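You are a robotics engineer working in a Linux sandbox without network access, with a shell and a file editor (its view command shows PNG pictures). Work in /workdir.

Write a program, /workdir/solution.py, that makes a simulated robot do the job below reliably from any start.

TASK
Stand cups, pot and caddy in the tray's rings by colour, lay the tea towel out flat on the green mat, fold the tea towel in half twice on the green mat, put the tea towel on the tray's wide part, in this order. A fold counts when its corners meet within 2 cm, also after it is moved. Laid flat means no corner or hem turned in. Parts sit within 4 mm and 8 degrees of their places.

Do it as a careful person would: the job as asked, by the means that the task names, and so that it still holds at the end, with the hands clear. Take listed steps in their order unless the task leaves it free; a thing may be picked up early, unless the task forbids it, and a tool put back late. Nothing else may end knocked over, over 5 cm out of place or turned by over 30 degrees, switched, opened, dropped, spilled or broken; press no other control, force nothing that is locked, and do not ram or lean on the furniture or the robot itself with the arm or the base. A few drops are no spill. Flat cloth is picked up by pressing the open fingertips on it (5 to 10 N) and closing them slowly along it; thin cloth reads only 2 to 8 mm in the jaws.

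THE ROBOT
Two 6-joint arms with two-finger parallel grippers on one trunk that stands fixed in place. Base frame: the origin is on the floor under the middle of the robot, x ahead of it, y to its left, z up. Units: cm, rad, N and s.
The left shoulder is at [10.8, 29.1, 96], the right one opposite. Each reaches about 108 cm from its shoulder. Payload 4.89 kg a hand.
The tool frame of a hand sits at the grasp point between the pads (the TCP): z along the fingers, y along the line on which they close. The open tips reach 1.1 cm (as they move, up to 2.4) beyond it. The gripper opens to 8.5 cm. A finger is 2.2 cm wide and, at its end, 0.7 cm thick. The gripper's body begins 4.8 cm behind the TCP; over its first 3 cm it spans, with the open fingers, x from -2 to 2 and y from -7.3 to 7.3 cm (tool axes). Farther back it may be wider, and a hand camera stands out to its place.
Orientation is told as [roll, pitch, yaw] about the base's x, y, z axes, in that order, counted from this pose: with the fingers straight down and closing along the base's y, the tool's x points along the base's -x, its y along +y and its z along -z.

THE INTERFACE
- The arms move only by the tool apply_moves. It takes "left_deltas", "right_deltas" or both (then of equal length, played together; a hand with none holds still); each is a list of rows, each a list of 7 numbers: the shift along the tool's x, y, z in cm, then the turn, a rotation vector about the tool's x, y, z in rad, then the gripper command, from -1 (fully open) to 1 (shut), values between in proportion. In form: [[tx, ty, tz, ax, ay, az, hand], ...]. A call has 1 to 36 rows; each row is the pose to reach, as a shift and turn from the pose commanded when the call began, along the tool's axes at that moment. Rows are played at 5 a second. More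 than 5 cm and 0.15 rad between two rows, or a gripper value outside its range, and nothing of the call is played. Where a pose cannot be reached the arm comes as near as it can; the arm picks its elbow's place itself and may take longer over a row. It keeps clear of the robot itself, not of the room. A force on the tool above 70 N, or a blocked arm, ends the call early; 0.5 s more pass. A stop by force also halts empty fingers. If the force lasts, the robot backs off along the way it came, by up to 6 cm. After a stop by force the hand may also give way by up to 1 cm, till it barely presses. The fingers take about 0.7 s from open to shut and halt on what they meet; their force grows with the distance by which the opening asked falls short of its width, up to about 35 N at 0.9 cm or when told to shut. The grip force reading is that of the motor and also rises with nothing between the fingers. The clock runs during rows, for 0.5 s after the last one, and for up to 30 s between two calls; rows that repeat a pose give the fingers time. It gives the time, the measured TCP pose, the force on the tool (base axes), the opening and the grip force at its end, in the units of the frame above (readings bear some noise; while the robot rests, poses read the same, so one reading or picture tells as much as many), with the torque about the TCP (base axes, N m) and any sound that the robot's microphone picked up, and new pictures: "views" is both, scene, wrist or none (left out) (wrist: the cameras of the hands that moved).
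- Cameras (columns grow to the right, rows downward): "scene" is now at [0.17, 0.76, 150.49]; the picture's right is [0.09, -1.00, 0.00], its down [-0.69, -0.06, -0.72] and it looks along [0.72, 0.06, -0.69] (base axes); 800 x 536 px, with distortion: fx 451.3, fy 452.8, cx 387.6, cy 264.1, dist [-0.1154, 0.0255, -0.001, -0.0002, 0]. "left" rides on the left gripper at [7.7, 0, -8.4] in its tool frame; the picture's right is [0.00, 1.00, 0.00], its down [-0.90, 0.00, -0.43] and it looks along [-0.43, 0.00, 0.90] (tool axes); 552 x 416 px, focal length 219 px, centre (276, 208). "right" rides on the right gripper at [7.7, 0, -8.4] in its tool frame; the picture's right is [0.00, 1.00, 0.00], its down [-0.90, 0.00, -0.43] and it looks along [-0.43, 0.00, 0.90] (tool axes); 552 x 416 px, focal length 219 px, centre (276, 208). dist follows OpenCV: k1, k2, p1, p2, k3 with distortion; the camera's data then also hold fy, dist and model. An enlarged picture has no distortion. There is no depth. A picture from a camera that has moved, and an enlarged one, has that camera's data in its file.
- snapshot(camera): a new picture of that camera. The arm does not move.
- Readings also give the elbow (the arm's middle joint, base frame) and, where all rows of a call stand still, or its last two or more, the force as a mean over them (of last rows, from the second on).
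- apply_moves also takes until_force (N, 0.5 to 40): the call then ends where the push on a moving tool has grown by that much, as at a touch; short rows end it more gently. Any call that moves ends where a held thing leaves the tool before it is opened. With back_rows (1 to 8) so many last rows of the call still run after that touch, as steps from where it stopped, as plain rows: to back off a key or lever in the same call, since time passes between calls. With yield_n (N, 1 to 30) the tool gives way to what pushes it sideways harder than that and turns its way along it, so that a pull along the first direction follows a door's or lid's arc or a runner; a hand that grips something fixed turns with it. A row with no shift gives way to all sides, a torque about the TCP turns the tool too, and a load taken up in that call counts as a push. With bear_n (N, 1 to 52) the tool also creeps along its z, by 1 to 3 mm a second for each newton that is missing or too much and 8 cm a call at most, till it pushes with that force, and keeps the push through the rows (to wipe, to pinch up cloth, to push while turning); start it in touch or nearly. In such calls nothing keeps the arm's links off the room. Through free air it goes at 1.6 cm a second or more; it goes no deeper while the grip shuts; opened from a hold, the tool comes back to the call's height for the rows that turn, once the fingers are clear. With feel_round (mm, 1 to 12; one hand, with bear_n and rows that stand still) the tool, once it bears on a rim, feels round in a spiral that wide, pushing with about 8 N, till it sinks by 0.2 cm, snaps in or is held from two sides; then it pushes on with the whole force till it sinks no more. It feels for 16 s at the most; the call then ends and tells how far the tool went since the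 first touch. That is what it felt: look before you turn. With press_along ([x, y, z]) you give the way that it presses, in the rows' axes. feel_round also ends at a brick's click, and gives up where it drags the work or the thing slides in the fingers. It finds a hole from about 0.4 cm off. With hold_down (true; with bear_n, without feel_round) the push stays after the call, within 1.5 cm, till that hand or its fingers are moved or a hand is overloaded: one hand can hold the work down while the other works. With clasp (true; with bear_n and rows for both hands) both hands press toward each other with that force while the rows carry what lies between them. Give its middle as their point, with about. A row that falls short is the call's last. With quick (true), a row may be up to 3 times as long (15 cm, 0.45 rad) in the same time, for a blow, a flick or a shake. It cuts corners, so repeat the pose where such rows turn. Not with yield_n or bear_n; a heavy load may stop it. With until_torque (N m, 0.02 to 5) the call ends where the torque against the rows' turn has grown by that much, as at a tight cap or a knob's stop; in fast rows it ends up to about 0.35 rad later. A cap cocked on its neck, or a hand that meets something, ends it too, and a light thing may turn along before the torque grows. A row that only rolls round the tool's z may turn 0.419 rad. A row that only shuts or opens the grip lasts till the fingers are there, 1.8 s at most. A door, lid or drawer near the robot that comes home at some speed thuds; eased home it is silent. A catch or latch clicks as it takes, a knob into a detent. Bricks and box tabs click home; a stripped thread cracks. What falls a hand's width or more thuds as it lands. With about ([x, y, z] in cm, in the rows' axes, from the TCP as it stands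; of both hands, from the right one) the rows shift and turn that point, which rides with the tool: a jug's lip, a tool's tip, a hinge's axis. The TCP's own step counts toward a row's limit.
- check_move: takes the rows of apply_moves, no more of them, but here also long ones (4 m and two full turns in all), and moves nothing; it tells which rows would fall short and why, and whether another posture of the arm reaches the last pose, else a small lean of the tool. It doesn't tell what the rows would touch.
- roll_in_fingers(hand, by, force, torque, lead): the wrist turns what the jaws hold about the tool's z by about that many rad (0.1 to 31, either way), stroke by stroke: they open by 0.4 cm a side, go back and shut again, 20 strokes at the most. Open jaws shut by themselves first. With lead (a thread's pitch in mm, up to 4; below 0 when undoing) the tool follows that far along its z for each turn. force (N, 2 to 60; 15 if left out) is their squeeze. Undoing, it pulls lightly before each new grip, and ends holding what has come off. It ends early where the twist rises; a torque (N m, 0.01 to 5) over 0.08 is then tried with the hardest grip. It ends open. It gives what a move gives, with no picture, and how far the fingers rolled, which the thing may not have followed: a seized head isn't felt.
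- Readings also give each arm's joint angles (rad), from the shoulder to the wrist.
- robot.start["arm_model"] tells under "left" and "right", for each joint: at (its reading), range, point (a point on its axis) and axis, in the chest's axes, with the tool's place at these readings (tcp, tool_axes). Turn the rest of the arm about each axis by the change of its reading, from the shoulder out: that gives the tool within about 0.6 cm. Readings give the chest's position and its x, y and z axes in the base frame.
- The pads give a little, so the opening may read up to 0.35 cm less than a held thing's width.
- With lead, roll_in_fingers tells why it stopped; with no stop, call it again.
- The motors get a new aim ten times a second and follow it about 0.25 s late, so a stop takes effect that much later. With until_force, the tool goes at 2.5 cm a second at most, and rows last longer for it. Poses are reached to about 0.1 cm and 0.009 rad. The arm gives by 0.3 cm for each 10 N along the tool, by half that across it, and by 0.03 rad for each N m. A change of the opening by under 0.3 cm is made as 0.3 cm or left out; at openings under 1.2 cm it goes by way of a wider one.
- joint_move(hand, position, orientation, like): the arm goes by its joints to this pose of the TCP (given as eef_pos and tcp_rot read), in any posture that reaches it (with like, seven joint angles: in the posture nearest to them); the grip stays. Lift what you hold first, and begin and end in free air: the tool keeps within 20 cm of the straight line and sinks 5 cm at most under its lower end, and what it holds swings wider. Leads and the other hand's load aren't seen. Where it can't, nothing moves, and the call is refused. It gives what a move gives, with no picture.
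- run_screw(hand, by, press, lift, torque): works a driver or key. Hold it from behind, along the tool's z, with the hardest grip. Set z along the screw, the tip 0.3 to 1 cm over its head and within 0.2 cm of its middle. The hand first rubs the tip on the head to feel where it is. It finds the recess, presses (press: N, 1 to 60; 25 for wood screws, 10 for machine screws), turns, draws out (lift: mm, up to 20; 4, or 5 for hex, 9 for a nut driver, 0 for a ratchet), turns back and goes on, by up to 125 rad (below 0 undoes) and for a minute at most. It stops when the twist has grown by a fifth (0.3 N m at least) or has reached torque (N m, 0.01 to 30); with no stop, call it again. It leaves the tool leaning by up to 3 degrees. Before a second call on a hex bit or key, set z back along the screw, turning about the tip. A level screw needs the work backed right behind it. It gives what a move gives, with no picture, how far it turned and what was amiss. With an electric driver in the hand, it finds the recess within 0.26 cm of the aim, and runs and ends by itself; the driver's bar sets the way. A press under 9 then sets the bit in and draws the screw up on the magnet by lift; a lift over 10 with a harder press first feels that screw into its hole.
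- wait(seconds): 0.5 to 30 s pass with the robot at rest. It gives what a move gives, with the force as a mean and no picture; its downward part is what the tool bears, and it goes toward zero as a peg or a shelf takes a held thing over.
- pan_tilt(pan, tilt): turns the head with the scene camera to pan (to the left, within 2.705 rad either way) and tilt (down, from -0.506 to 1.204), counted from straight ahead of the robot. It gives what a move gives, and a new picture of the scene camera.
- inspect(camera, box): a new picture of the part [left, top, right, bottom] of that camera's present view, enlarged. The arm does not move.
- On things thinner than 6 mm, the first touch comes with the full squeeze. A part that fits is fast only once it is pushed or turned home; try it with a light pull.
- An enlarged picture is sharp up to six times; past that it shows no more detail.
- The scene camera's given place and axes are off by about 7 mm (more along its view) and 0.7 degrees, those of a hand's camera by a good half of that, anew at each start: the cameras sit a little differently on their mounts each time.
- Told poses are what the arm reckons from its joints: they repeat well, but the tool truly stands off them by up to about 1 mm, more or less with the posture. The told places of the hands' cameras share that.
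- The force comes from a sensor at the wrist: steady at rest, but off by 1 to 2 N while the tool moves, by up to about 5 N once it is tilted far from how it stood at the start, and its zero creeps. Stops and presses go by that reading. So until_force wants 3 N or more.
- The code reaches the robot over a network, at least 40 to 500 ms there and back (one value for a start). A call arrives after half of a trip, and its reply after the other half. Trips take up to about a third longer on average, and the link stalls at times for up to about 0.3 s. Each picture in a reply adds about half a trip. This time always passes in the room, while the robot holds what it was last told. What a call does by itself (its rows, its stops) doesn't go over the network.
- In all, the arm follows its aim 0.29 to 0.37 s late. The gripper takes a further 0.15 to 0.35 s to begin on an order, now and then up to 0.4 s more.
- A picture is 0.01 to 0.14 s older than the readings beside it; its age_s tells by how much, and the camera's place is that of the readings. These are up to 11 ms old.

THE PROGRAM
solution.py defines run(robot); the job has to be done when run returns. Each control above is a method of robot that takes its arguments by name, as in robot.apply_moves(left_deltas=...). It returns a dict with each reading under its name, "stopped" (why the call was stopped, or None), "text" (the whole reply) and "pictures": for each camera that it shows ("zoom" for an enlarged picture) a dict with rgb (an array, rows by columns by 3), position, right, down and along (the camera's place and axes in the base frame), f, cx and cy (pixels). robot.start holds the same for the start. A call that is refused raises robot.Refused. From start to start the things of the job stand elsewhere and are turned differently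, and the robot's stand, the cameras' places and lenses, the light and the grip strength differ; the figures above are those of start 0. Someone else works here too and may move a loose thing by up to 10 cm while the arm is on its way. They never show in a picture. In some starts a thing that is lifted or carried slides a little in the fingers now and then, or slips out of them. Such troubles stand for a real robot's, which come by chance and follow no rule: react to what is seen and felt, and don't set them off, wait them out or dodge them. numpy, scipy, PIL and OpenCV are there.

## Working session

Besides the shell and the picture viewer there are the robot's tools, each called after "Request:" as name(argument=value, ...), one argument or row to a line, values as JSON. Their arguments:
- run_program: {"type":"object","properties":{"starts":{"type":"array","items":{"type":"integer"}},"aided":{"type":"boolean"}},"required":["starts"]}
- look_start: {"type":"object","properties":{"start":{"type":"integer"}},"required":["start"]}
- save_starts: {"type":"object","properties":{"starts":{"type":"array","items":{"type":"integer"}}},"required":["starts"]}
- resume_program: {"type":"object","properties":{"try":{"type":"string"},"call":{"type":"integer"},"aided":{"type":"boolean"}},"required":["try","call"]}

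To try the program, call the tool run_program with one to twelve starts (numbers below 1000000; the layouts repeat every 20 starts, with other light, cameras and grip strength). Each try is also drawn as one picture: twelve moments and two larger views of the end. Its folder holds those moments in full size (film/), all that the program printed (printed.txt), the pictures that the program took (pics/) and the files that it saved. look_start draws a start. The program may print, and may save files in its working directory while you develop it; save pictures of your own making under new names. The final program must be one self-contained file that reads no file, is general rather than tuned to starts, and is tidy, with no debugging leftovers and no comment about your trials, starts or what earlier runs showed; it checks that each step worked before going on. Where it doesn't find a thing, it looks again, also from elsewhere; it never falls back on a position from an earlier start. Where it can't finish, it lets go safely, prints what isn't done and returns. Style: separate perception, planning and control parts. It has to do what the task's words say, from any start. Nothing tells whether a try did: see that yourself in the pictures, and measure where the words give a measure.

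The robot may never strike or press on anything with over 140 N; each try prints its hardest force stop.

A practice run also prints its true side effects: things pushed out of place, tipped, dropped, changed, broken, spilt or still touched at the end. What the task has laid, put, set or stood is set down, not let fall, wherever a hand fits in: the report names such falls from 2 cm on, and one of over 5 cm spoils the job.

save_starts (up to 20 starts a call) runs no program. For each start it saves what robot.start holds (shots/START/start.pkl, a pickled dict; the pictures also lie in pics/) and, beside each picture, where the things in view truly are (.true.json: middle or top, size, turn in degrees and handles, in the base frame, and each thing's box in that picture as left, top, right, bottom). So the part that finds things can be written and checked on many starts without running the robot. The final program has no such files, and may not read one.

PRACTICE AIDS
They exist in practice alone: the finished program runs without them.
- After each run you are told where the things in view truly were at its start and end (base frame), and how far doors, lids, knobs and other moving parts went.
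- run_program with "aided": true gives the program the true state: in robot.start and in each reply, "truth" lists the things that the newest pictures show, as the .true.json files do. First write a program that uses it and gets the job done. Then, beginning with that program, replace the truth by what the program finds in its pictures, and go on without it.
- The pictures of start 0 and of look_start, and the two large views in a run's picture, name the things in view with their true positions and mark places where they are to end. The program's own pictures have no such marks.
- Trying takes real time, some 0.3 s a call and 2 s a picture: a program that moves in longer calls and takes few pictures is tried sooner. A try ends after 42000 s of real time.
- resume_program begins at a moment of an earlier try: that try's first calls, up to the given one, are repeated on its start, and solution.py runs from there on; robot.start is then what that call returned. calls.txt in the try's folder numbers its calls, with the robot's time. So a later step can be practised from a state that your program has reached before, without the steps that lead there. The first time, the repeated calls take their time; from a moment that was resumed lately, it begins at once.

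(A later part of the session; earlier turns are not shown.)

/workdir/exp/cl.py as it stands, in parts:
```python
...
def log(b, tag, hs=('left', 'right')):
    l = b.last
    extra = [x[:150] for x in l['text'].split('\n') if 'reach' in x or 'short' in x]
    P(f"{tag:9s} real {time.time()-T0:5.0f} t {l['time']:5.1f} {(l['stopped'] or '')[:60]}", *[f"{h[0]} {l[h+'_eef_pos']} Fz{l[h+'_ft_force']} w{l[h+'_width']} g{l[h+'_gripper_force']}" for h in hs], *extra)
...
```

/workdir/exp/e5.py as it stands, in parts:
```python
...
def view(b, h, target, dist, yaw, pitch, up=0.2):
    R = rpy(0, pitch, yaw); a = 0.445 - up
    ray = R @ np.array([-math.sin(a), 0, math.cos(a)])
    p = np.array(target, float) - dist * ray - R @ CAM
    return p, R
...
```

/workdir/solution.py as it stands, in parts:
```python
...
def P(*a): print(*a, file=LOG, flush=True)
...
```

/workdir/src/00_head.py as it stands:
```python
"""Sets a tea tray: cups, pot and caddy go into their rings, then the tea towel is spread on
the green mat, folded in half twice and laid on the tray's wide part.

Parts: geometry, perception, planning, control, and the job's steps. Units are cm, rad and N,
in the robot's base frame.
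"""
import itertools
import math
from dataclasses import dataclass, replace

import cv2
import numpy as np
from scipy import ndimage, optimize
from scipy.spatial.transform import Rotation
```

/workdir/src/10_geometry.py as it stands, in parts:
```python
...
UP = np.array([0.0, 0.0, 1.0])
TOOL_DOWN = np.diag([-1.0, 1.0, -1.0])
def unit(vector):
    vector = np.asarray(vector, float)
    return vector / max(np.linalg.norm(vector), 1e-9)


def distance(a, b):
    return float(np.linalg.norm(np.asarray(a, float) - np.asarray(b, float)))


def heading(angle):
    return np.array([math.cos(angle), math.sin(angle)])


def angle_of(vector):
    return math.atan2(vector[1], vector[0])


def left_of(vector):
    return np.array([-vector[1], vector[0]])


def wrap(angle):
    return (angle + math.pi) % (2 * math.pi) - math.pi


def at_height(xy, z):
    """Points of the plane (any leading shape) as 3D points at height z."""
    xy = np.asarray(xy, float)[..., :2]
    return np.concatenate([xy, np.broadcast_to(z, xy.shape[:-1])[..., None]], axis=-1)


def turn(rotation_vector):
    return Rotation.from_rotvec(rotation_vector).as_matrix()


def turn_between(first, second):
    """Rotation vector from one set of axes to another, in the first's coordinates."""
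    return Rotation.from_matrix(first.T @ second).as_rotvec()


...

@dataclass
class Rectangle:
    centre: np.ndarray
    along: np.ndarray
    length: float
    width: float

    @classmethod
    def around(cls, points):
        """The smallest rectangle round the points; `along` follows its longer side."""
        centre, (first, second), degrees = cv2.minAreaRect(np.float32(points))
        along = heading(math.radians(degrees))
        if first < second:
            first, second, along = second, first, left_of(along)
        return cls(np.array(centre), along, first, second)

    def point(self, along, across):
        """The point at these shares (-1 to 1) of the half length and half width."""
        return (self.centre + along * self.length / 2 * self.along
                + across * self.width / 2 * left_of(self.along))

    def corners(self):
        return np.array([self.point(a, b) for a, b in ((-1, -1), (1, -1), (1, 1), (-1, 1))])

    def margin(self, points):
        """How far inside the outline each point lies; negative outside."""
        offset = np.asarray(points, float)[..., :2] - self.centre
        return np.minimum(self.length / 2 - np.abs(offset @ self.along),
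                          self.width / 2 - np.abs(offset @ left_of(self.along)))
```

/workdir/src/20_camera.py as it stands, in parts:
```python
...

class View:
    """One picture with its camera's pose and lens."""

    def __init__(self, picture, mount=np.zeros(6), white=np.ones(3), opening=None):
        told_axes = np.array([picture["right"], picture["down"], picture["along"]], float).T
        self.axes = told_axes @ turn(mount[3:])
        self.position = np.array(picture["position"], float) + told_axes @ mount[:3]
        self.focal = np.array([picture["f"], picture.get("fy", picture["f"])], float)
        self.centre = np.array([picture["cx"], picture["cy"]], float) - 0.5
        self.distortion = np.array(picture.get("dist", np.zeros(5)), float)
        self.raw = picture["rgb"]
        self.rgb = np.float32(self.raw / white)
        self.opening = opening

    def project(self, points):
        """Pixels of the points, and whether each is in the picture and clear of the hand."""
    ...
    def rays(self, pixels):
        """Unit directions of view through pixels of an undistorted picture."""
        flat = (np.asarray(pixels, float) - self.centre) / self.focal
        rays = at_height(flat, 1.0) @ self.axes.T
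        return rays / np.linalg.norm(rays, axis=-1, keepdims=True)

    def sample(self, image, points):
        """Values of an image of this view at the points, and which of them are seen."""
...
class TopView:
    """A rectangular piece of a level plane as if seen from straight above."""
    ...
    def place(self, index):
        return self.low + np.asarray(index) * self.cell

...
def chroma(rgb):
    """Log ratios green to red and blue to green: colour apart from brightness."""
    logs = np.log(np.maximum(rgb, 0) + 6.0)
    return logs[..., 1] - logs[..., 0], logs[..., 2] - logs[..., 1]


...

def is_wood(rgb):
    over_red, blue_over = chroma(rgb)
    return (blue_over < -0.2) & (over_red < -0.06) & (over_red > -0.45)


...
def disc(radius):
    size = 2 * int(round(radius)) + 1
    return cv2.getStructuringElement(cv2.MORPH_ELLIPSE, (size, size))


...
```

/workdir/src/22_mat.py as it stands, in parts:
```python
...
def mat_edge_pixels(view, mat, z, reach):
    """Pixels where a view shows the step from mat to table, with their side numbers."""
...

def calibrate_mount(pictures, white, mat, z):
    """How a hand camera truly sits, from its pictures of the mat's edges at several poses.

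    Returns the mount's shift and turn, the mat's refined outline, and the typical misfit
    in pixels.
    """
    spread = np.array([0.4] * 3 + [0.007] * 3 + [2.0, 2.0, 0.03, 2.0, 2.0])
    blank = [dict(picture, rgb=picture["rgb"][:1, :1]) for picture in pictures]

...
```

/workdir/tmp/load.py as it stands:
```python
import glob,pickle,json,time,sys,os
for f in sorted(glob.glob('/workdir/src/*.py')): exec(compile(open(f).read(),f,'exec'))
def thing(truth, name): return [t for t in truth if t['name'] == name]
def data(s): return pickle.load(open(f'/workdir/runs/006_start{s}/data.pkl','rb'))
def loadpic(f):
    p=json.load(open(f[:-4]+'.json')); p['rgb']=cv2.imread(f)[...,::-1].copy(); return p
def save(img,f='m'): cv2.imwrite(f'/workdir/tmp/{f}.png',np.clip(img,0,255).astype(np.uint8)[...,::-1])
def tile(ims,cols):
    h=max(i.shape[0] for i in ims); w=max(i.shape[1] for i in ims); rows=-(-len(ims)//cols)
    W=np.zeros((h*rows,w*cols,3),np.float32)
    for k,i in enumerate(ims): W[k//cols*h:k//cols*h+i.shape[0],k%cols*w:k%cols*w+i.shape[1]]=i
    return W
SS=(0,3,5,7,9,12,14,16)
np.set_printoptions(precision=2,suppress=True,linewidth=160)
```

View /workdir/tmp/m.png

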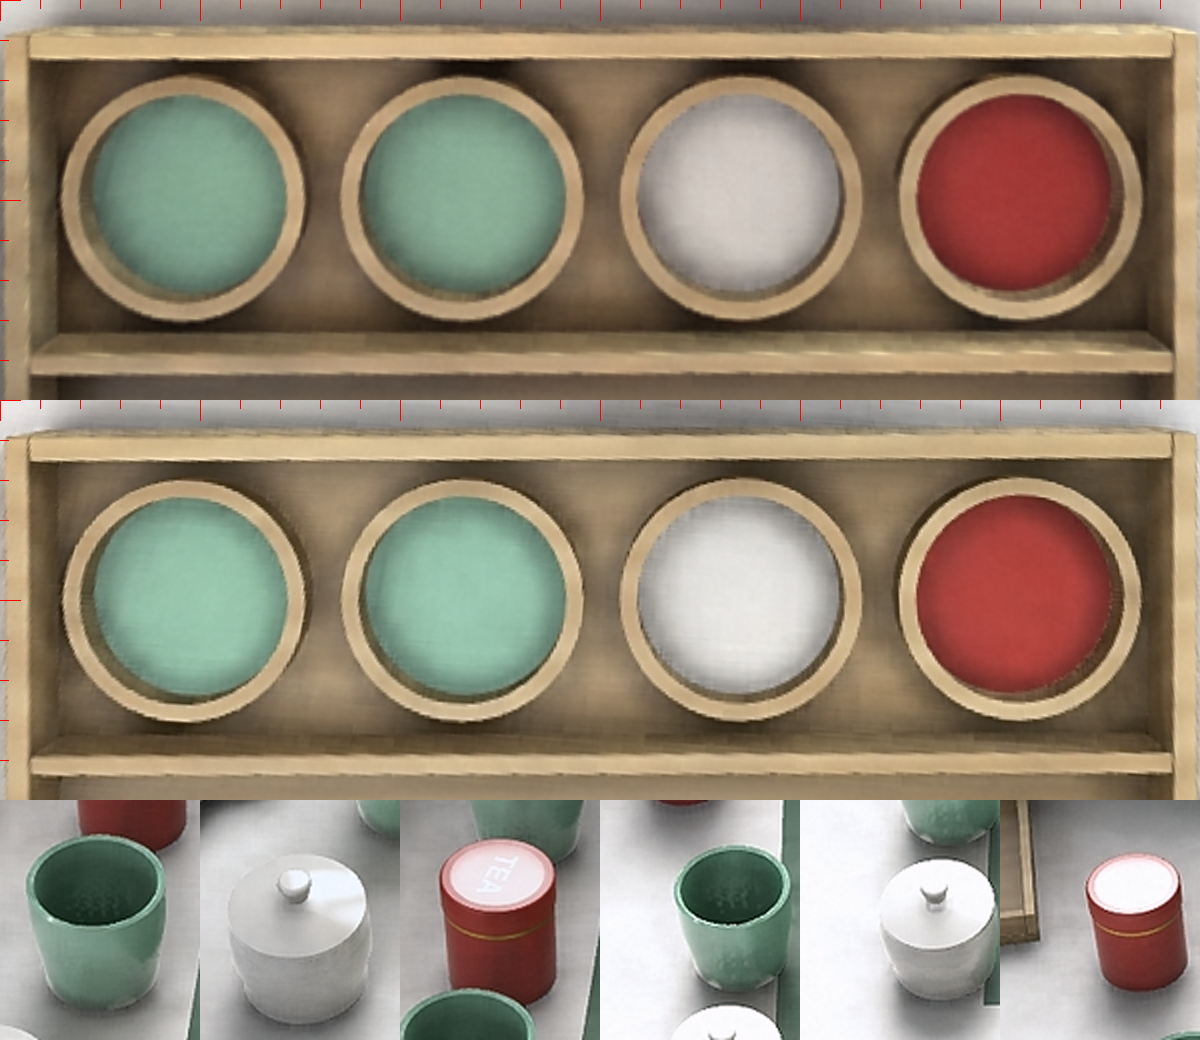

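```bash
cd /workdir; cat > src/24_outlines.py <<'EOF'

# ======================================================================================
# Perception: matching the outlines of known shapes to a picture's edges
# ======================================================================================

class Edges:
    """The colour edges of a view, blurred to about `grain` cm at the distance of `near`."""

    def __init__(self, view, near, grain):
        self.view = view
        self.pixels_per_cm = view.focal[0] / distance(view.position, near)
        blur = max(0.8, grain * self.pixels_per_cm)
        smooth = cv2.GaussianBlur(np.log(view.rgb + 25.0), (0, 0), max(0.8, blur / 2))
        dx, dy = (cv2.Sobel(smooth, cv2.CV_32F, *order) for order in ((1, 0), (0, 1)))
        tensor = np.dstack([(dx * dx + dy * dy).sum(axis=2), (dx * dx - dy * dy).sum(axis=2),
                            2 * (dx * dy).sum(axis=2)])
        self.tensor = cv2.GaussianBlur(tensor, (0, 0), blur / 2)
        noise = 1.5 * np.median(self.tensor[..., 0]) + 1e-4
        self.direction = np.float32(self.tensor[..., 1:] / (self.tensor[..., :1] + noise))

    def normals(self, points, tangents):
        step = self.view.project(points + 0.05 * tangents)[0] - self.view.project(points)[0]
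        step /= np.maximum(np.linalg.norm(step, axis=-1, keepdims=True), 1e-9)
        return np.stack([-step[..., 1], step[..., 0]], axis=-1)

    @staticmethod
    def doubled(normals):
        x, y = normals[..., 0], normals[..., 1]
        return np.stack([x * x - y * y, 2 * x * y], axis=-1)

    def agreement(self, points, tangents, shifts):
        """For each shift of an outline: summed edge agreement, and how many points are seen."""
        wanted = self.doubled(self.normals(points, tangents))
        found, seen = self.view.sample(self.direction, points + shifts[:, None])
        return ((found * wanted).sum(axis=-1) * seen).sum(axis=-1), seen.sum(axis=-1)

    def nearest(self, points, tangents, reach):
        """The strongest edge within reach across each outline point: pixel, normal, weight."""
        pixels, seen = self.view.project(points)
        normals = self.normals(points, tangents)
        offsets = np.linspace(-1, 1, 25) * max(reach * self.pixels_per_cm, 1.5)
        lines = np.float32(pixels[:, None] + offsets[:, None] * normals[:, None])
        wanted = self.doubled(normals)[:, None]
        across = (cv2.remap(self.tensor, lines, None, cv2.INTER_CUBIC)[..., 1:] * wanted).sum(-1)
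        aligned = (cv2.remap(self.direction, lines, None, cv2.INTER_LINEAR) * wanted).sum(-1)
        peaks = (across >= np.roll(across, 1, axis=1)) & (across >= np.roll(across, -1, axis=1))
        peaks[:, [0, -1]] = False
        merit = peaks * np.maximum(across, 0) ** 0.25 * (1.2 - (offsets / offsets[-1]) ** 2)
        rows, best = np.arange(len(points)), np.argmax(merit, axis=1)
        weights = np.maximum(aligned[rows, best], 0) * peaks[rows, best] * seen
        return lines[rows, best], normals, weights


def best_agreement(edge_maps, outline_in, shifts):
    """Mean agreement (-1 to 1) of an outline over several views, for each shift."""
    total, count = np.zeros(len(shifts)), np.zeros(len(shifts))
    for edges in edge_maps:
        points, tangents = outline_in(edges.view)
        if len(points):
            agreement, seen = edges.agreement(points, tangents, shifts)
            total += agreement / len(points)
            count += seen / len(points)
    return total / np.maximum(count, 0.6 * len(edge_maps))


def fit_outline(edge_maps, outline_in, moved, pose, reaches):
    """Refines a pose. outline_in(view, pose) gives the outline's points and tangents there,
    and moved(points, pose, change) the same points after a small change of the pose."""
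    pose = np.array(pose, float)
    for reach in reaches:
        matches = []
        for edges in edge_maps:
            points, tangents = outline_in(edges.view, pose)
            if len(points):
                matches.append((edges, points, *edges.nearest(points, tangents, reach)))

        def misfits(change):
            parts = [weights / edges.pixels_per_cm * (normals * (
                edges.view.project(moved(points, pose, change))[0] - pixels)).sum(axis=1)
                for edges, points, pixels, normals, weights in matches]
            return np.concatenate(parts + [0.02 * change])

        pose = pose + optimize.least_squares(misfits, np.zeros(len(pose)), loss="cauchy",
                                             f_scale=reach / 4).x
    return pose


def circle(centre, radius, count):
    """Points and tangents of a level circle."""
    angles = np.arange(count) * 2 * math.pi / count
    outward = at_height(np.stack([np.cos(angles), np.sin(angles)], axis=1), 0.0)
    return centre + radius * outward, np.cross(UP, outward)


def silhouette(view, foot, profile, count):
    """Points and tangents along the outer outline of a convex, upright, round body."""
    cloud = np.concatenate([circle(foot + z * UP, radius, 48)[0] for z, radius in profile])
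    local = (cloud - view.position) @ view.axes
    if local[:, 2].min() < 1:
        return np.zeros((0, 3)), np.zeros((0, 3))
    flat = np.float32(1000 * local[:, :2] / local[:, 2:])
    order = cv2.convexHull(flat, returnPoints=False)[:, 0]
    order = np.append(order, order[0])
    travelled = np.r_[0, np.cumsum(np.linalg.norm(np.diff(flat[order], axis=0), axis=1))]
    stations = (np.arange(count) + 0.5) * travelled[-1] / count
    piece = np.searchsorted(travelled, stations) - 1
    share = (stations - travelled[piece]) / np.diff(travelled)[piece]
    steps = np.diff(cloud[order], axis=0)[piece]
    return (cloud[order[piece]] + share[:, None] * steps,
            steps / np.linalg.norm(steps, axis=1, keepdims=True))


def joined(outlines):
    return tuple(np.concatenate(part) for part in zip(*outlines))


def square_of_shifts(reach, step):
    line = np.arange(-reach, reach + step / 2, step)
    return at_height(np.array(list(itertools.product(line, line))), 0.0)

EOF
cat > tmp/t4.py <<'EOF'
exec(open('/workdir/tmp/load.py').read())
M=pickle.load(open('tmp/mounts.pkl','rb'))
# free-form fit of profiles: params -> (profile, circles)
SH={'small tea cup':(lambda q:([(0,q[0]),(0.6,q[1]),(2,q[2]),(3.5,q[3]),(q[5],q[4])],[(q[5],q[4]),(q[7],q[6])]),[1.9,2.2,2.55,2.72,2.78,5.1,2.5,5.15]),
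 'sugar pot':(lambda q:([(0,q[0]),(0.8,q[1]),(1.7,q[2]),(2.6,q[3]),(q[5],q[4])],[(q[5],q[4]),(q[7],q[6])]),[2.1,2.45,2.62,2.7,2.5,4.0,0.6,5.1]),
 'tea caddy':(lambda q:([(0,q[0]),(q[2],q[1]),(q[3],q[1])],[(q[3],q[1])]),[2.35,2.5,4.5,5.7])}
ims=[]
for name,(mk,q) in SH.items():
    q=np.array(q,float); obs=[]
    for s in SS:
        if s==3 and 'caddy' in name: continue
        D=data(s)
        for t in thing(D['truth'],name):
            foot=np.r_[t['centre'][:2],72.0]; es=[]
            for tag,p in D['pics']:
                if tag.startswith('obj') or tag=='potzoom' or tag=='ringszoom' or tag=='calib_left': v=View(p,*M[s,'left'],opening=8.5)
                elif tag=='calib_right': v=View(p,*M[s,'right'],opening=8.5)
                else: continue
                if v.project(foot+[[0,0,0],[0,0,5]])[1].all() and v.focal[0]/distance(v.position,foot)>6: es.append((tag,Edges(v,foot,0.05)))
            obs.append([foot,es,s])
    def outl(v,foot,q):
        prof,circ=mk(q); return joined([silhouette(v,foot,prof,48)]+[circle(foot+z*UP,r,32) for z,r in circ])
    for it,reach in enumerate((.35,.25,.2,.15,.12,.12)):
        Ms=[]
        for o in obs:
            f=fit_outline([e for _,e in o[1]],lambda v,p:outl(v,np.r_[p,72],q),lambda pts,p,c:pts+np.r_[c,0],o[0][:2],(reach,))
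            foot=np.r_[f,72.0]; o.append(foot)
            for _,e in o[1]:
                pts,tg=outl(e.view,foot,q); Ms.append((e,foot,*e.nearest(pts,tg,reach)))
        def res(qq): return np.concatenate([w/e.pixels_per_cm*(n*(e.view.project(outl(e.view,foot,qq)[0])[0]-px)).sum(1) for e,foot,px,n,w in Ms]+[0.3*(qq-q)])
        q=optimize.least_squares(res,q,loss='cauchy',f_scale=.05,diff_step=.003,max_nfev=4).x
    print(name,q,'pos err sd',np.std([o[-1]-o[0] for o in obs],0),np.mean([o[-1]-o[0] for o in obs],0))
    for o in obs[:3]:
      for tag,e in (max(o[1],key=lambda x:x[1].pixels_per_cm),max(o[1],key=lambda x:x[1].pixels_per_cm*(distance(x[1].view.position[:2],o[0][:2])/distance(x[1].view.position,o[0]))**2)):
        px=e.view.project(outl(e.view,o[-1],q)[0])[0]; c=(px.min(0)+px.max(0))/2; k=200/np.ptp(px,axis=0).max()
        A=np.array([[k,0,120-k*c[0]],[0,k,120-k*c[1]]]); im=cv2.warpAffine(e.view.rgb,A,(240,240),flags=cv2.INTER_CUBIC)
        for x,y in px*k+A[:,2]: cv2.circle(im,(int(x+.5),int(y+.5)),1,(0,0,255),-1)
        ims.append(im)
save(tile(ims,6))
# tray
def tray(v,pose,q):
    a=np.r_[heading(pose[2]/10),0]; b=np.cross(UP,a); c=np.r_[pose[:2],72]
    return joined([circle(c-q[0]*a+k*q[1]*b+q[2]*UP,r,40) for k in (-1.5,-.5,.5,1.5) for r in q[3:5]]+
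      [(c+sg*d*u+q[7]*UP+np.linspace(-12,12,20)[:,None]*w,np.tile(w,(20,1))) for u,w in ((a,b),(b,a)) for sg in (-1,1) for d in q[5:7]]+
      [(c-d*a+q[10]*UP+np.linspace(-12,12,20)[:,None]*b,np.tile(b,(20,1))) for d in q[8:10]])
q=np.array([10.25,6.75,1.55,2.5,2.92,13.6,14.2,2.0,6.0,6.5,2.0]); obs=[]
for s in SS:
    D=data(s); t=thing(D['truth'],'tea tray')[0]
    obs.append([np.r_[t['centre'][:2],10*math.radians(t['yaw'])],[Edges(View(p,*M[s,'left'],opening=8.5),t['centre'],.04) for tag,p in D['pics'] if tag in('ringszoom','rings') or tag.startswith('obj') or tag=='calib_left']])
for reach in (.3,.2,.15,.12,.12):
    Ms=[]
    for o in obs:
        f=fit_outline(o[1],lambda v,p:tray(v,p,q),lambda pts,p,c:tray(None,p+c,q)[0],o[-1] if len(o)>2 else o[0],(reach,)); o.append(f)
        Ms+=[(e,f,*e.nearest(*tray(None,f,q),reach)) for e in o[1]]
    q=optimize.least_squares(lambda qq:np.concatenate([w*(n*(e.view.project(tray(None,f,qq)[0])[0]-px)).sum(1)/8 for e,f,px,n,w in Ms]),q,loss='cauchy',f_scale=.05).x
    print(q)
print(np.array([o[-1]-o[0] for o in obs]).T)
EOF
time python3 tmp/t4.py
```

```text
small tea cup [2.07 2.2  2.65 2.76 2.8  5.13 2.48 5.12] pos err sd [0.04 0.06 0.  ] [-0.02  0.    0.  ]
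sugar pot [2.38 2.54 2.68 2.72 2.62 4.24 0.61 5.49] pos err sd [0.04 0.05 0.  ] [-0.01 -0.    0.  ]
tea caddy [2.32 2.42 4.98 5.68] pos err sd [0.05 0.07 0.  ] [-0.04  0.01  0.  ]
[10.18  6.78  1.42  2.51  2.95 13.61 14.2   1.94  6.11  6.64  1.92]
[10.16  6.79  1.36  2.51  2.96 13.6  14.2   1.94  6.16  6.67  1.95]
[10.16  6.79  1.34  2.51  2.96 13.59 14.2   1.94  6.17  6.67  1.96]
[10.16  6.79  1.33  2.51  2.96 13.6  14.2   1.94  6.17  6.67  1.95]
[10.16  6.79  1.32  2.51  2.96 13.6  14.2   1.94  6.17  6.67  1.94]
[[-0.14 -0.06 -0.05  0.01 -0.01 -0.15 -0.04 -0.09]
 [ 0.03  0.15  0.12  0.05  0.13 -0.14 -0.1  -0.09]
 [-0.1   0.04  0.01  0.02  0.03  0.06  0.01 -0.05]]
real	1m12.166s
user	1m18.495s
sys	0m1.827s
```

View /workdir/tmp/m.png

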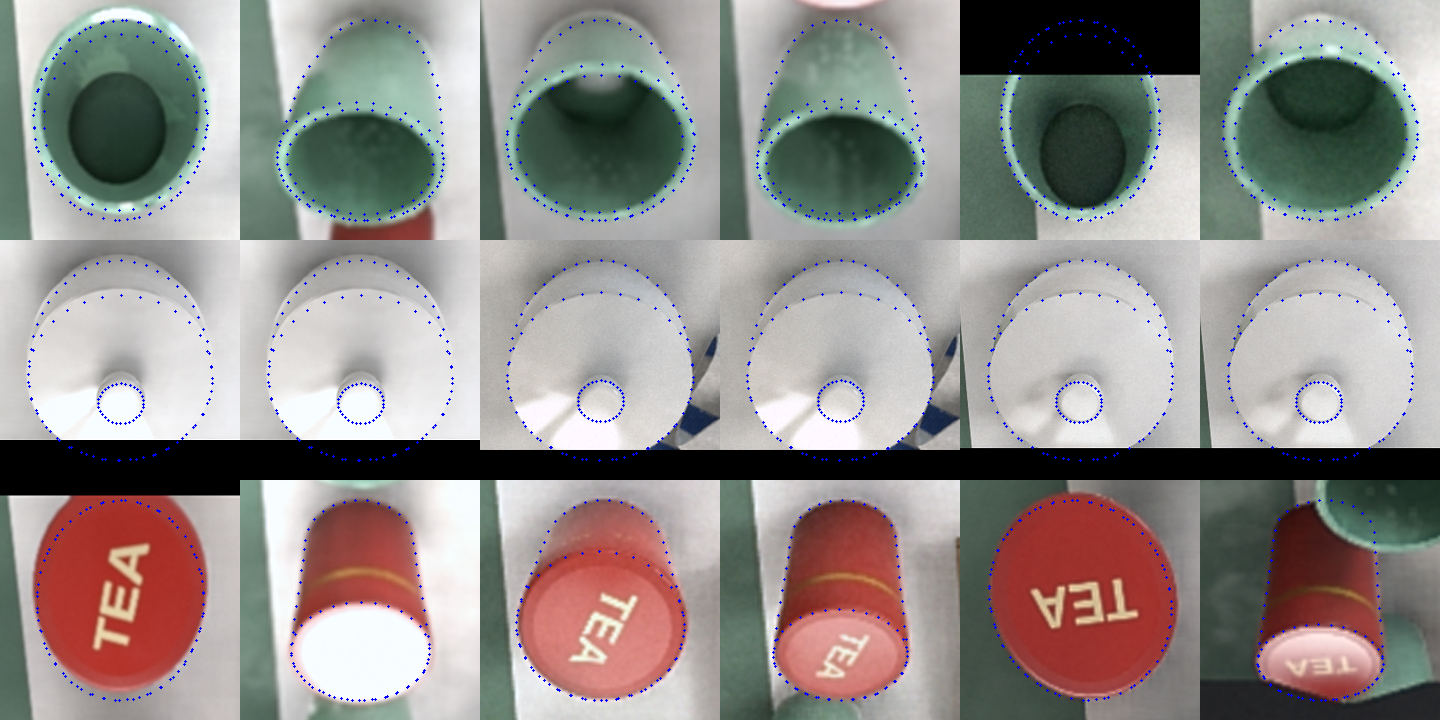

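```bash
cd /workdir
python3 - <<'EOF'
s=open('src/10_geometry.py').read()
old=s[s.index('def turn_between'):s.index('@dataclass\nclass Rectangle')]
new='''@dataclass
class Pose:
    """A hand's pose: fingers down, turned by yaw, then leaned the way `lean` points and by
    as many rad as it is long. The jaws close across the yaw's heading; the camera sits behind."""
    position: np.ndarray
    yaw: float = 0.0
    lean: np.ndarray = (0.0, 0.0)

    def __post_init__(self):
        self.position, self.lean = np.array(self.position, float), np.array(self.lean, float)
        self.axes = turn(at_height(-left_of(self.lean), 0.0)) @ turn(self.yaw * UP) @ TOOL_DOWN

    @classmethod
    def placing(cls, tool_point, place, yaw, lean):
        """The pose that puts a point given in tool axes at a place."""
        return cls(place - cls(np.zeros(3), yaw, lean).axes @ tool_point, yaw, lean)

    @classmethod
    def from_readings(cls, position, roll_pitch_yaw, yaw_near):
        axes = Rotation.from_euler("xyz", roll_pitch_yaw).as_matrix() @ TOOL_DOWN
        lean = unit(axes[:2, 2]) * math.acos(min(1.0, -axes[2, 2]))
        upright = turn(at_height(left_of(lean), 0.0)) @ axes
        return cls(position, yaw_near + wrap(angle_of(-upright[:, 0]) - yaw_near), lean)

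    def place_of(self, tool_points):
        return self.position + np.asarray(tool_points, float) @ self.axes.T

    def shifted(self, shift):
        return Pose(self.position + shift, self.yaw, self.lean)

    def toward(self, other, share):
        return Pose(self.position + share * (other.position - self.position),
                    self.yaw + share * (other.yaw - self.yaw),
                    self.lean + share * (other.lean - self.lean))

    def turn_to(self, other):
        """An upper bound on the angle turned on the way to another pose."""
        return abs(other.yaw - self.yaw) + distance(other.lean, self.lean)


'''
open('src/10_geometry.py','w').write(s.replace(old,new))
s=open('src/22_mat.py').read()
old=s[s.index('def calibrate_mount'):]
new='''def calibrate_mounts(shots, whites, mat, z):
    """How the cameras truly sit, from their pictures of the mat's edges.

    shots lists (camera, picture). Returns each camera's shift and turn, the mat's refined
    outline, and the worst camera's typical misfit in pixels.
    """
    cameras = sorted(whites)
    spread = np.array([2.0, 2.0, 0.03, 2.0, 2.0] + ([0.5] * 3 + [0.008] * 3) * len(cameras))

    def unpack(change):
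        outline = Rectangle(mat.centre + change[:2], heading(angle_of(mat.along) + change[2]),
                            mat.length + change[3], mat.width + change[4])
        return dict(zip(cameras, change[5:].reshape(-1, 6))), outline

    def misfits(change, edges):
        mounts, outline = unpack(change)
        corners = at_height(outline.corners(), z)
        result = []
        for (camera, picture), (pixels, sides) in zip(shots, edges):
            view = View(picture, mounts[camera])
            planes = np.cross(corners - view.position, np.roll(corners, -1, 0) - view.position)
            planes /= np.linalg.norm(planes, axis=1, keepdims=True)
            result.append(view.focal[0] * (view.rays(pixels) * planes[sides]).sum(axis=1))
        return result

    change = np.zeros(len(spread))
    for reach, scale in ((4.0, 2.0), (1.5, 0.7), (0.5, 0.3)):
        mounts, outline = unpack(change)
        edges = [mat_edge_pixels(View(picture, mounts[camera], whites[camera],
                                      None if camera == "scene" else FULLY_OPEN), outline, z, reach)
                 for camera, picture in shots]
        change = optimize.least_squares(
            lambda c: np.concatenate(misfits(c, edges) + [0.3 * c / spread]), change,
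            loss="soft_l1", f_scale=scale, x_scale=spread).x
    rests = [np.concatenate([rest for (name, _), rest in zip(shots, misfits(change, edges))
                             if name == camera]) for camera in cameras]
    worst = max(np.median(np.abs(rest)) if len(rest) > 80 else math.inf for rest in rests)
    return *unpack(change), worst

'''
open('src/22_mat.py','w').write(s.replace(old,new))
s=open('src/20_camera.py').read()
s=s.replace('''        self.raw = picture["rgb"]
        self.rgb = np.float32(self.raw / white)
        self.opening = opening
''','''        self.raw, self.white, self.opening = picture["rgb"], white, opening

    @functools.cached_property
    def rgb(self):
        """The picture without the camera's colour cast."""
        return np.float32(self.raw / self.white)
''')
s=s.replace('''def is_wood(rgb):
    over_red, blue_over = chroma(rgb)
    return (blue_over < -0.2) & (over_red < -0.06) & (over_red > -0.45)
''','''def is_white(rgb):
    over_red, blue_over = chroma(rgb)
    return (np.abs(over_red + 0.03) < 0.13) & (np.abs(blue_over + 0.02) < 0.15)


def is_wood(rgb):
    over_red, blue_over = chroma(rgb)
    return (np.abs(over_red + 0.25) < 0.2) & (np.abs(blue_over + 0.5) < 0.25)
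''')
s=s.replace('''class View:
    """One picture with its camera's pose and lens."""
''','''FULLY_OPEN = 8.5


class View:
    """One picture with its camera's pose and lens; for a hand camera, the jaws' opening too."""
''')
open('src/20_camera.py','w').write(s)
s=open('src/00_head.py').read()
open('src/00_head.py','w').write(s.replace('import itertools','import functools\nimport itertools'))
EOF
cat > src/26_things.py <<'EOF'

# ======================================================================================
# Perception: cups, pot, caddy and tray
# ======================================================================================

@dataclass(frozen=True)
class Kind:
    """A round thing: its body's profile and the level circles seen on it, as (height, radius)."""
    name: str
    count: int
    has_colour: object
    profile: tuple
    circles: tuple
    height: float

    @property
    def radius(self):
        return max(radius for _, radius in self.profile)

    def outline(self, view, foot):
        return joined([silhouette(view, foot, self.profile, 40)]
                      + [circle(foot + z * UP, radius, round(8 * radius) + 4)
                         for z, radius in self.circles])


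CUP = Kind("cup", 2, is_green, ((0, 2.05), (0.6, 2.22), (2, 2.65), (3.5, 2.76), (5.13, 2.8)),
           ((5.13, 2.8), (5.13, 2.48)), 5.2)
POT = Kind("pot", 1, is_white, ((0, 2.33), (0.8, 2.55), (1.7, 2.68), (2.6, 2.72), (4.24, 2.62)),
           ((4.24, 2.62), (5.45, 0.61)), 5.7)
CADDY = Kind("caddy", 1, is_red, ((0, 2.33), (4.9, 2.45), (5.68, 2.45)), ((5.68, 2.45),), 5.7)
KINDS = (CUP, POT, CADDY)


@dataclass(eq=False)
class Thing:
    kind: Kind
    foot: np.ndarray
    score: float = 0.0


@dataclass
class Tray:
    """The tray; `yaw` points from its rings to its wide part."""
    centre: np.ndarray
    yaw: float
    table_z: float

    HALF, WALL, HEIGHT, FLOOR = 14.2, 0.6, 1.95, 0.6
    RING_ROW, RING_PITCH, RING_HEIGHT, RING_RADII = 10.16, 6.8, 1.32, (2.51, 2.96)
    DIVIDER = (6.17, 6.67)

    @property
    def floor_z(self):
        return self.table_z + self.FLOOR

    @property
    def footprint(self):
        return Rectangle(self.centre, heading(self.yaw), 2 * self.HALF, 2 * self.HALF)

    @property
    def wide_part(self):
        inner, divider = self.HALF - self.WALL, self.DIVIDER[0]
        return Rectangle(self.centre + (inner - divider) / 2 * heading(self.yaw),
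                         left_of(heading(self.yaw)), 2 * inner, inner + divider)

    def seat(self, ring):
        """The middle of a ring's floor."""
        ahead = heading(self.yaw)
        return at_height(self.centre - self.RING_ROW * ahead
                         + (ring - 1.5) * self.RING_PITCH * left_of(ahead), self.floor_z)

    def ground_at(self, xy):
        return self.floor_z if self.footprint.margin(xy) > 0 else self.table_z

    def outline(self, fine=True):
        """The top edges of rings and walls, or only their middle lines."""
        def edges_of(pair):
            return pair if fine else [np.mean(pair)]

        ahead = at_height(heading(self.yaw), 0.0)
        aside = np.cross(UP, ahead)
        top = at_height(self.centre, self.table_z + self.HEIGHT)
        parts = [circle(self.seat(ring) + (self.RING_HEIGHT - self.FLOOR) * UP, radius, 24)
                 for ring in range(4) for radius in edges_of(self.RING_RADII)]
        walls = [(sign * offset * out, run) for out, run in ((ahead, aside), (aside, ahead))
                 for sign in (-1, 1) for offset in edges_of((self.HALF - self.WALL, self.HALF))]
        walls += [(-offset * ahead, aside) for offset in edges_of(self.DIVIDER)]
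        stations = np.linspace(-12, 12, 14)[:, None]
        parts += [(top + middle + stations * run, np.tile(run, (14, 1))) for middle, run in walls]
        return joined(parts)


def hidden_by(view, points, things):
    """Which points lie behind any of the things, as a camera sees them."""
    hidden = np.zeros(len(points), bool)
    for thing in things:
        for z in np.arange(0.0, thing.kind.height + 0.6, 1.0) + thing.foot[2]:
            share = (z - points[:, 2]) / (view.position[2] - points[:, 2])
            crossing = points[:, :2] + share[:, None] * (view.position[:2] - points[:, :2])
            near = np.linalg.norm(crossing - thing.foot[:2], axis=1) < thing.kind.radius + 0.3
            hidden |= near & (share > 0)
    return hidden


def refine_tray(views, tray, things=(), reach=0.8):
    """The tray's exact pose near a guess, and how well it fits (0 to 1)."""
    def posed(pose):
        return Tray(pose[:2], pose[2] / 10, tray.table_z)

    def outline_in(view, pose):
        points, tangents = posed(pose).outline()
        shown = ~hidden_by(view, points, things) & view.project(points)[1]
        return points[shown], tangents[shown]

    def moved(points, pose, change):
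        pivot = at_height(pose[:2], 0.0)
        return (points - pivot) @ turn(change[2] / 10 * UP).T + pivot + at_height(change, 0.0)

    def best_near(edge_maps, pose, span, step):
        shifts, options = square_of_shifts(span, step), []
        for twist in np.arange(-span, span + step / 2, step):
            scores = best_agreement(edge_maps, lambda view: outline_in(view, pose + twist * UP),
                                    shifts)
            options.append((scores.max(), pose + shifts[np.argmax(scores)] + twist * UP))
        return max(options, key=lambda option: option[0])

    edge_maps = [Edges(view, at_height(tray.centre, tray.table_z), 0.05) for view in views]
    pose = best_near(edge_maps, np.r_[tray.centre, 10 * tray.yaw], reach, 0.1)[1]
    pose = fit_outline(edge_maps, outline_in, moved, pose, (0.18, 0.12))
    return posed(pose), best_near(edge_maps, pose, 0.0, 1.0)[0]


def find_tray(views, low, high, z):
    """The tray within a region, or None."""
    tops = [TopView(view, low, high, z + 1.2, 0.5) for view in views]
    wood = np.mean([np.float32(is_wood(top.rgb) & top.seen) for top in tops], axis=0)
    inside, around = disc(27), disc(42) - np.pad(disc(36), 6)
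    density = (cv2.filter2D(wood, -1, inside / inside.sum(), borderType=cv2.BORDER_CONSTANT)
               - cv2.filter2D(wood, -1, around / around.sum(), borderType=cv2.BORDER_CONSTANT) / 2)
    centre = tops[0].place(np.unravel_index(np.argmax(density), density.shape))
    edge_maps = [Edges(view, at_height(centre, z), 0.4) for view in views]
    shifts, options = square_of_shifts(4.0, 0.5), []
    for yaw in np.radians(np.arange(0, 360, 3)):
        outline = Tray(centre, yaw, z).outline(fine=False)
        scores = best_agreement(edge_maps, lambda view: outline, shifts)
        options.append((scores.max(), Tray(centre + shifts[np.argmax(scores), :2], yaw, z)))
    tray, fit = refine_tray(views, max(options, key=lambda option: option[0])[1])
    return tray if fit > 0.35 else None


def ring_kinds(views, tray):
    """The kind of thing whose colour each ring's floor has; None if they don't make the set."""
    votes = np.zeros((4, len(KINDS)))
    for view, ring in itertools.product(views, range(4)):
        colours, seen = view.sample(view.rgb, tray.seat(ring) + square_of_shifts(1.0, 0.5))
        votes[ring] += [(kind.has_colour(colours) & seen).sum() for kind in KINDS]
    kinds = [KINDS[index] for index in np.argmax(votes, axis=1)]
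    return kinds if all(kinds.count(kind) == kind.count for kind in KINDS) else None


def colour_share(views, kind, feet):
    """How much of the flank has the kind's colour, if such a thing stood at each foot."""
    matching, shown = np.zeros(len(feet)), np.zeros(len(feet))
    for view in views:
        facing = at_height(view.position - feet, 0.0)
        facing /= np.linalg.norm(facing, axis=1, keepdims=True)
        aside = np.cross(UP, facing)
        spots = np.array([feet + 1.6 * facing + step * aside + z * UP
                          for step in (-1.2, 0.0, 1.2) for z in (2.0, 3.3)])
        colours, seen = view.sample(view.rgb, spots)
        matching += (kind.has_colour(colours) & seen).sum(axis=0)
        shown += seen.sum(axis=0)
    return matching / np.maximum(shown, 6)


def refine_thing(views, thing, reach, free_height=False):
    """A thing's exact place near a guess, with how well it fits (0 to 1)."""
    kind = thing.kind
    edge_maps = [Edges(view, thing.foot, 0.06) for view in views]
    level = square_of_shifts(reach, 0.1)
    heights = np.arange(-1.5, 0.8, 0.15) if free_height else [0.0]
    options = []
    for foot in (thing.foot + height * UP for height in heights):
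        scores = best_agreement(edge_maps, lambda view: kind.outline(view, foot), level)
        options.append((scores.max(), foot + level[np.argmax(scores)]))
    free = np.array([1.0, 1.0, float(free_height)])
    foot = fit_outline(edge_maps, kind.outline, lambda points, _, change: points + free * change,
                       max(options, key=lambda option: option[0])[1], (0.2, 0.12))
    score = best_agreement(edge_maps, lambda view: kind.outline(view, foot), np.zeros((1, 3)))
    return Thing(kind, foot, float(score[0]))


def search_kind(views, kind, low, high, tray):
    """Places in a region where a thing of this kind seems to stand, the likeliest first."""
    block = 4.8
    edge_maps = [Edges(view, at_height((low + high) / 2, tray.table_z), 0.22) for view in views]
    shifts, candidates = square_of_shifts(block / 2, 0.3), []
    for xy in itertools.product(*(np.arange(a + block / 2, b, block) for a, b in zip(low, high))):
        middle = at_height(xy, tray.ground_at(xy))
        likely = shifts[colour_share(views, kind, middle + shifts) > 0.45]
        if len(likely):
            scores = best_agreement(edge_maps, lambda view: kind.outline(view, middle), likely)
            candidates.append(Thing(kind, middle + likely[np.argmax(scores)], scores.max()))
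    found = []
    for rough in apart(candidates)[:kind.count + 3]:
        foot = at_height(rough.foot, tray.ground_at(rough.foot))
        found.append(refine_thing(views, Thing(kind, foot), 0.5))
    return [thing for thing in apart(found) if thing.score > 0.3]


def apart(things):
    """The things by falling score, without those that overlap a better one."""
    kept = []
    for thing in sorted(things, key=lambda thing: -thing.score):
        if all(distance(thing.foot[:2], other.foot[:2]) > 4.5 for other in kept):
            kept.append(thing)
    return kept


def find_things(views, low, high, tray):
    """The cups, pot and caddy that stand in a region; some may be missing."""
    found = apart(thing for kind in KINDS for thing in search_kind(views, kind, low, high, tray))
    return [thing for kind in KINDS
            for thing in [other for other in found if other.kind is kind][:kind.count]]

EOF
cat > tmp/t5.py <<'EOF'
exec(open('/workdir/tmp/load.py').read())
M=pickle.load(open('tmp/mounts.pkl','rb'))
NM={'cup':'small tea cup','pot':'sugar pot','caddy':'tea caddy'}
for s in SS:
    D=data(s); T=D['truth']; mat=Rectangle(**M[s,'mat']); P=dict(D['pics']); t0=time.time()
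    shots=[(t[6:],p) for t,p in D['pics'] if t.startswith('calib')]+[('scene',P['scenezoom'])]
    wh={c:M[s,c][1] for c in ('left','right','scene')}
    mo,mat,worst=calibrate_mounts(shots,wh,mat,72.)
    views=[View(P['scenezoom'],mo['scene'],wh['scene'])]+[View(p,mo['left'],wh['left'],8.5) for t,p in D['pics'] if t=='calib_left'][:3:2]
    low,high=np.array([mat.centre[0]-32,mat.centre[1]]),np.array([mat.centre[0]+32,mat.centre[1]+75])
    t1=time.time(); tray=find_tray(views,low,high,72.); t2=time.time()
    tt=thing(T,'tea tray')[0]
    print(s,'worst',round(worst,2),'tray',tray and (tray.centre-tt['centre'][:2],round(math.degrees(wrap(tray.yaw-math.radians(tt['yaw']))),1),round(refine_tray(views,tray)[1],2),[k.name for k in ring_kinds(views,tray)]))
    for k in KINDS:
        r=search_kind(views,k,low,high,tray)
        print('   ',k.name,[(round(t.score,2),round(min(distance(t.foot[:2],x['centre'][:2]) for x in thing(T,NM[k.name])),2)) for t in r])
    print('   time',round(t1-t0,1),round(t2-t1,1),round(time.time()-t2,1))
EOF
python3 tmp/t5.py
```

```text
0 worst 0.11 tray (array([-0.18, -0.14]), -0.3, np.float64(0.85), ['cup', 'cup', 'pot', 'caddy'])
    cup [(0.74, 0.06), (0.71, 0.08), (0.37, 30.18), (0.36, 30.94)]
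    pot [(0.58, 0.2), (0.37, 38.87), (0.35, 26.61), (0.31, 17.17)]
    caddy [(0.84, 0.12)]
   time 0.8 3.9 6.8
3 worst 0.09 tray (array([-0.04,  0.1 ]), 0.1, np.float64(0.8), ['cup', 'cup', 'pot', 'caddy'])
    cup [(0.78, 0.05), (0.74, 0.17), (0.38, 12.98)]
    pot [(0.73, 0.12), (0.32, 30.91)]
    caddy [(0.89, 0.07), (0.36, 13.54)]
   time 0.9 3.7 5.4
5 worst 0.11 tray (array([-0. ,  0.2]), 0.2, np.float64(0.89), ['cup', 'cup', 'pot', 'caddy'])
    cup [(0.8, 0.15), (0.75, 0.16)]
    pot [(0.61, 0.1), (0.42, 8.39), (0.3, 28.98)]
    caddy [(0.89, 0.2), (0.34, 29.04)]
   time 0.7 3.6 6.1
7 worst 0.1 tray (array([-0.04,  0.  ]), 0.4, np.float64(0.87), ['cup', 'cup', 'pot', 'caddy'])
    cup [(0.77, 0.08), (0.75, 0.05)]
    pot [(0.84, 0.07), (0.33, 31.61), (0.3, 34.98)]
    caddy [(0.9, 0.08), (0.33, 32.02)]
   time 1.1 3.8 5.2
9 worst 0.08 tray (array([-0.04,  0.11]), 0.2, np.float64(0.88), ['cup', 'cup', 'pot', 'caddy'])
    cup [(0.82, 0.06), (0.77, 0.08)]
    pot [(0.87, 0.09), (0.42, 14.53), (0.31, 40.41)]
    caddy [(0.92, 0.14), (0.37, 28.36)]
   time 0.9 2.9 5.9
12 worst 0.08 tray (array([-0.26, -0.17]), 0.2, np.float64(0.77), ['cup', 'cup', 'pot', 'caddy'])
    cup [(0.76, 0.08), (0.73, 0.1)]
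    pot [(0.73, 0.11)]
    caddy [(0.83, 0.04)]
   time 1.0 3.8 6.7
14 worst 0.12 tray (array([-0.21, -0.16]), -0.4, np.float64(0.64), ['cup', 'cup', 'pot', 'caddy'])
    cup [(0.74, 0.16), (0.68, 0.26), (0.3, 5.67)]
    pot [(0.63, 0.19)]
    caddy [(0.84, 0.19)]
   time 0.9 3.8 6.4
16 worst 0.09 tray (array([-0.15, -0.1 ]), -0.4, np.float64(0.76), ['cup', 'cup', 'pot', 'caddy'])
    cup [(0.74, 0.06), (0.73, 0.15)]
    pot [(0.52, 0.16), (0.45, 21.7)]
    caddy [(0.8, 0.16), (0.32, 13.89)]
   time 1.0 3.9 6.3
```

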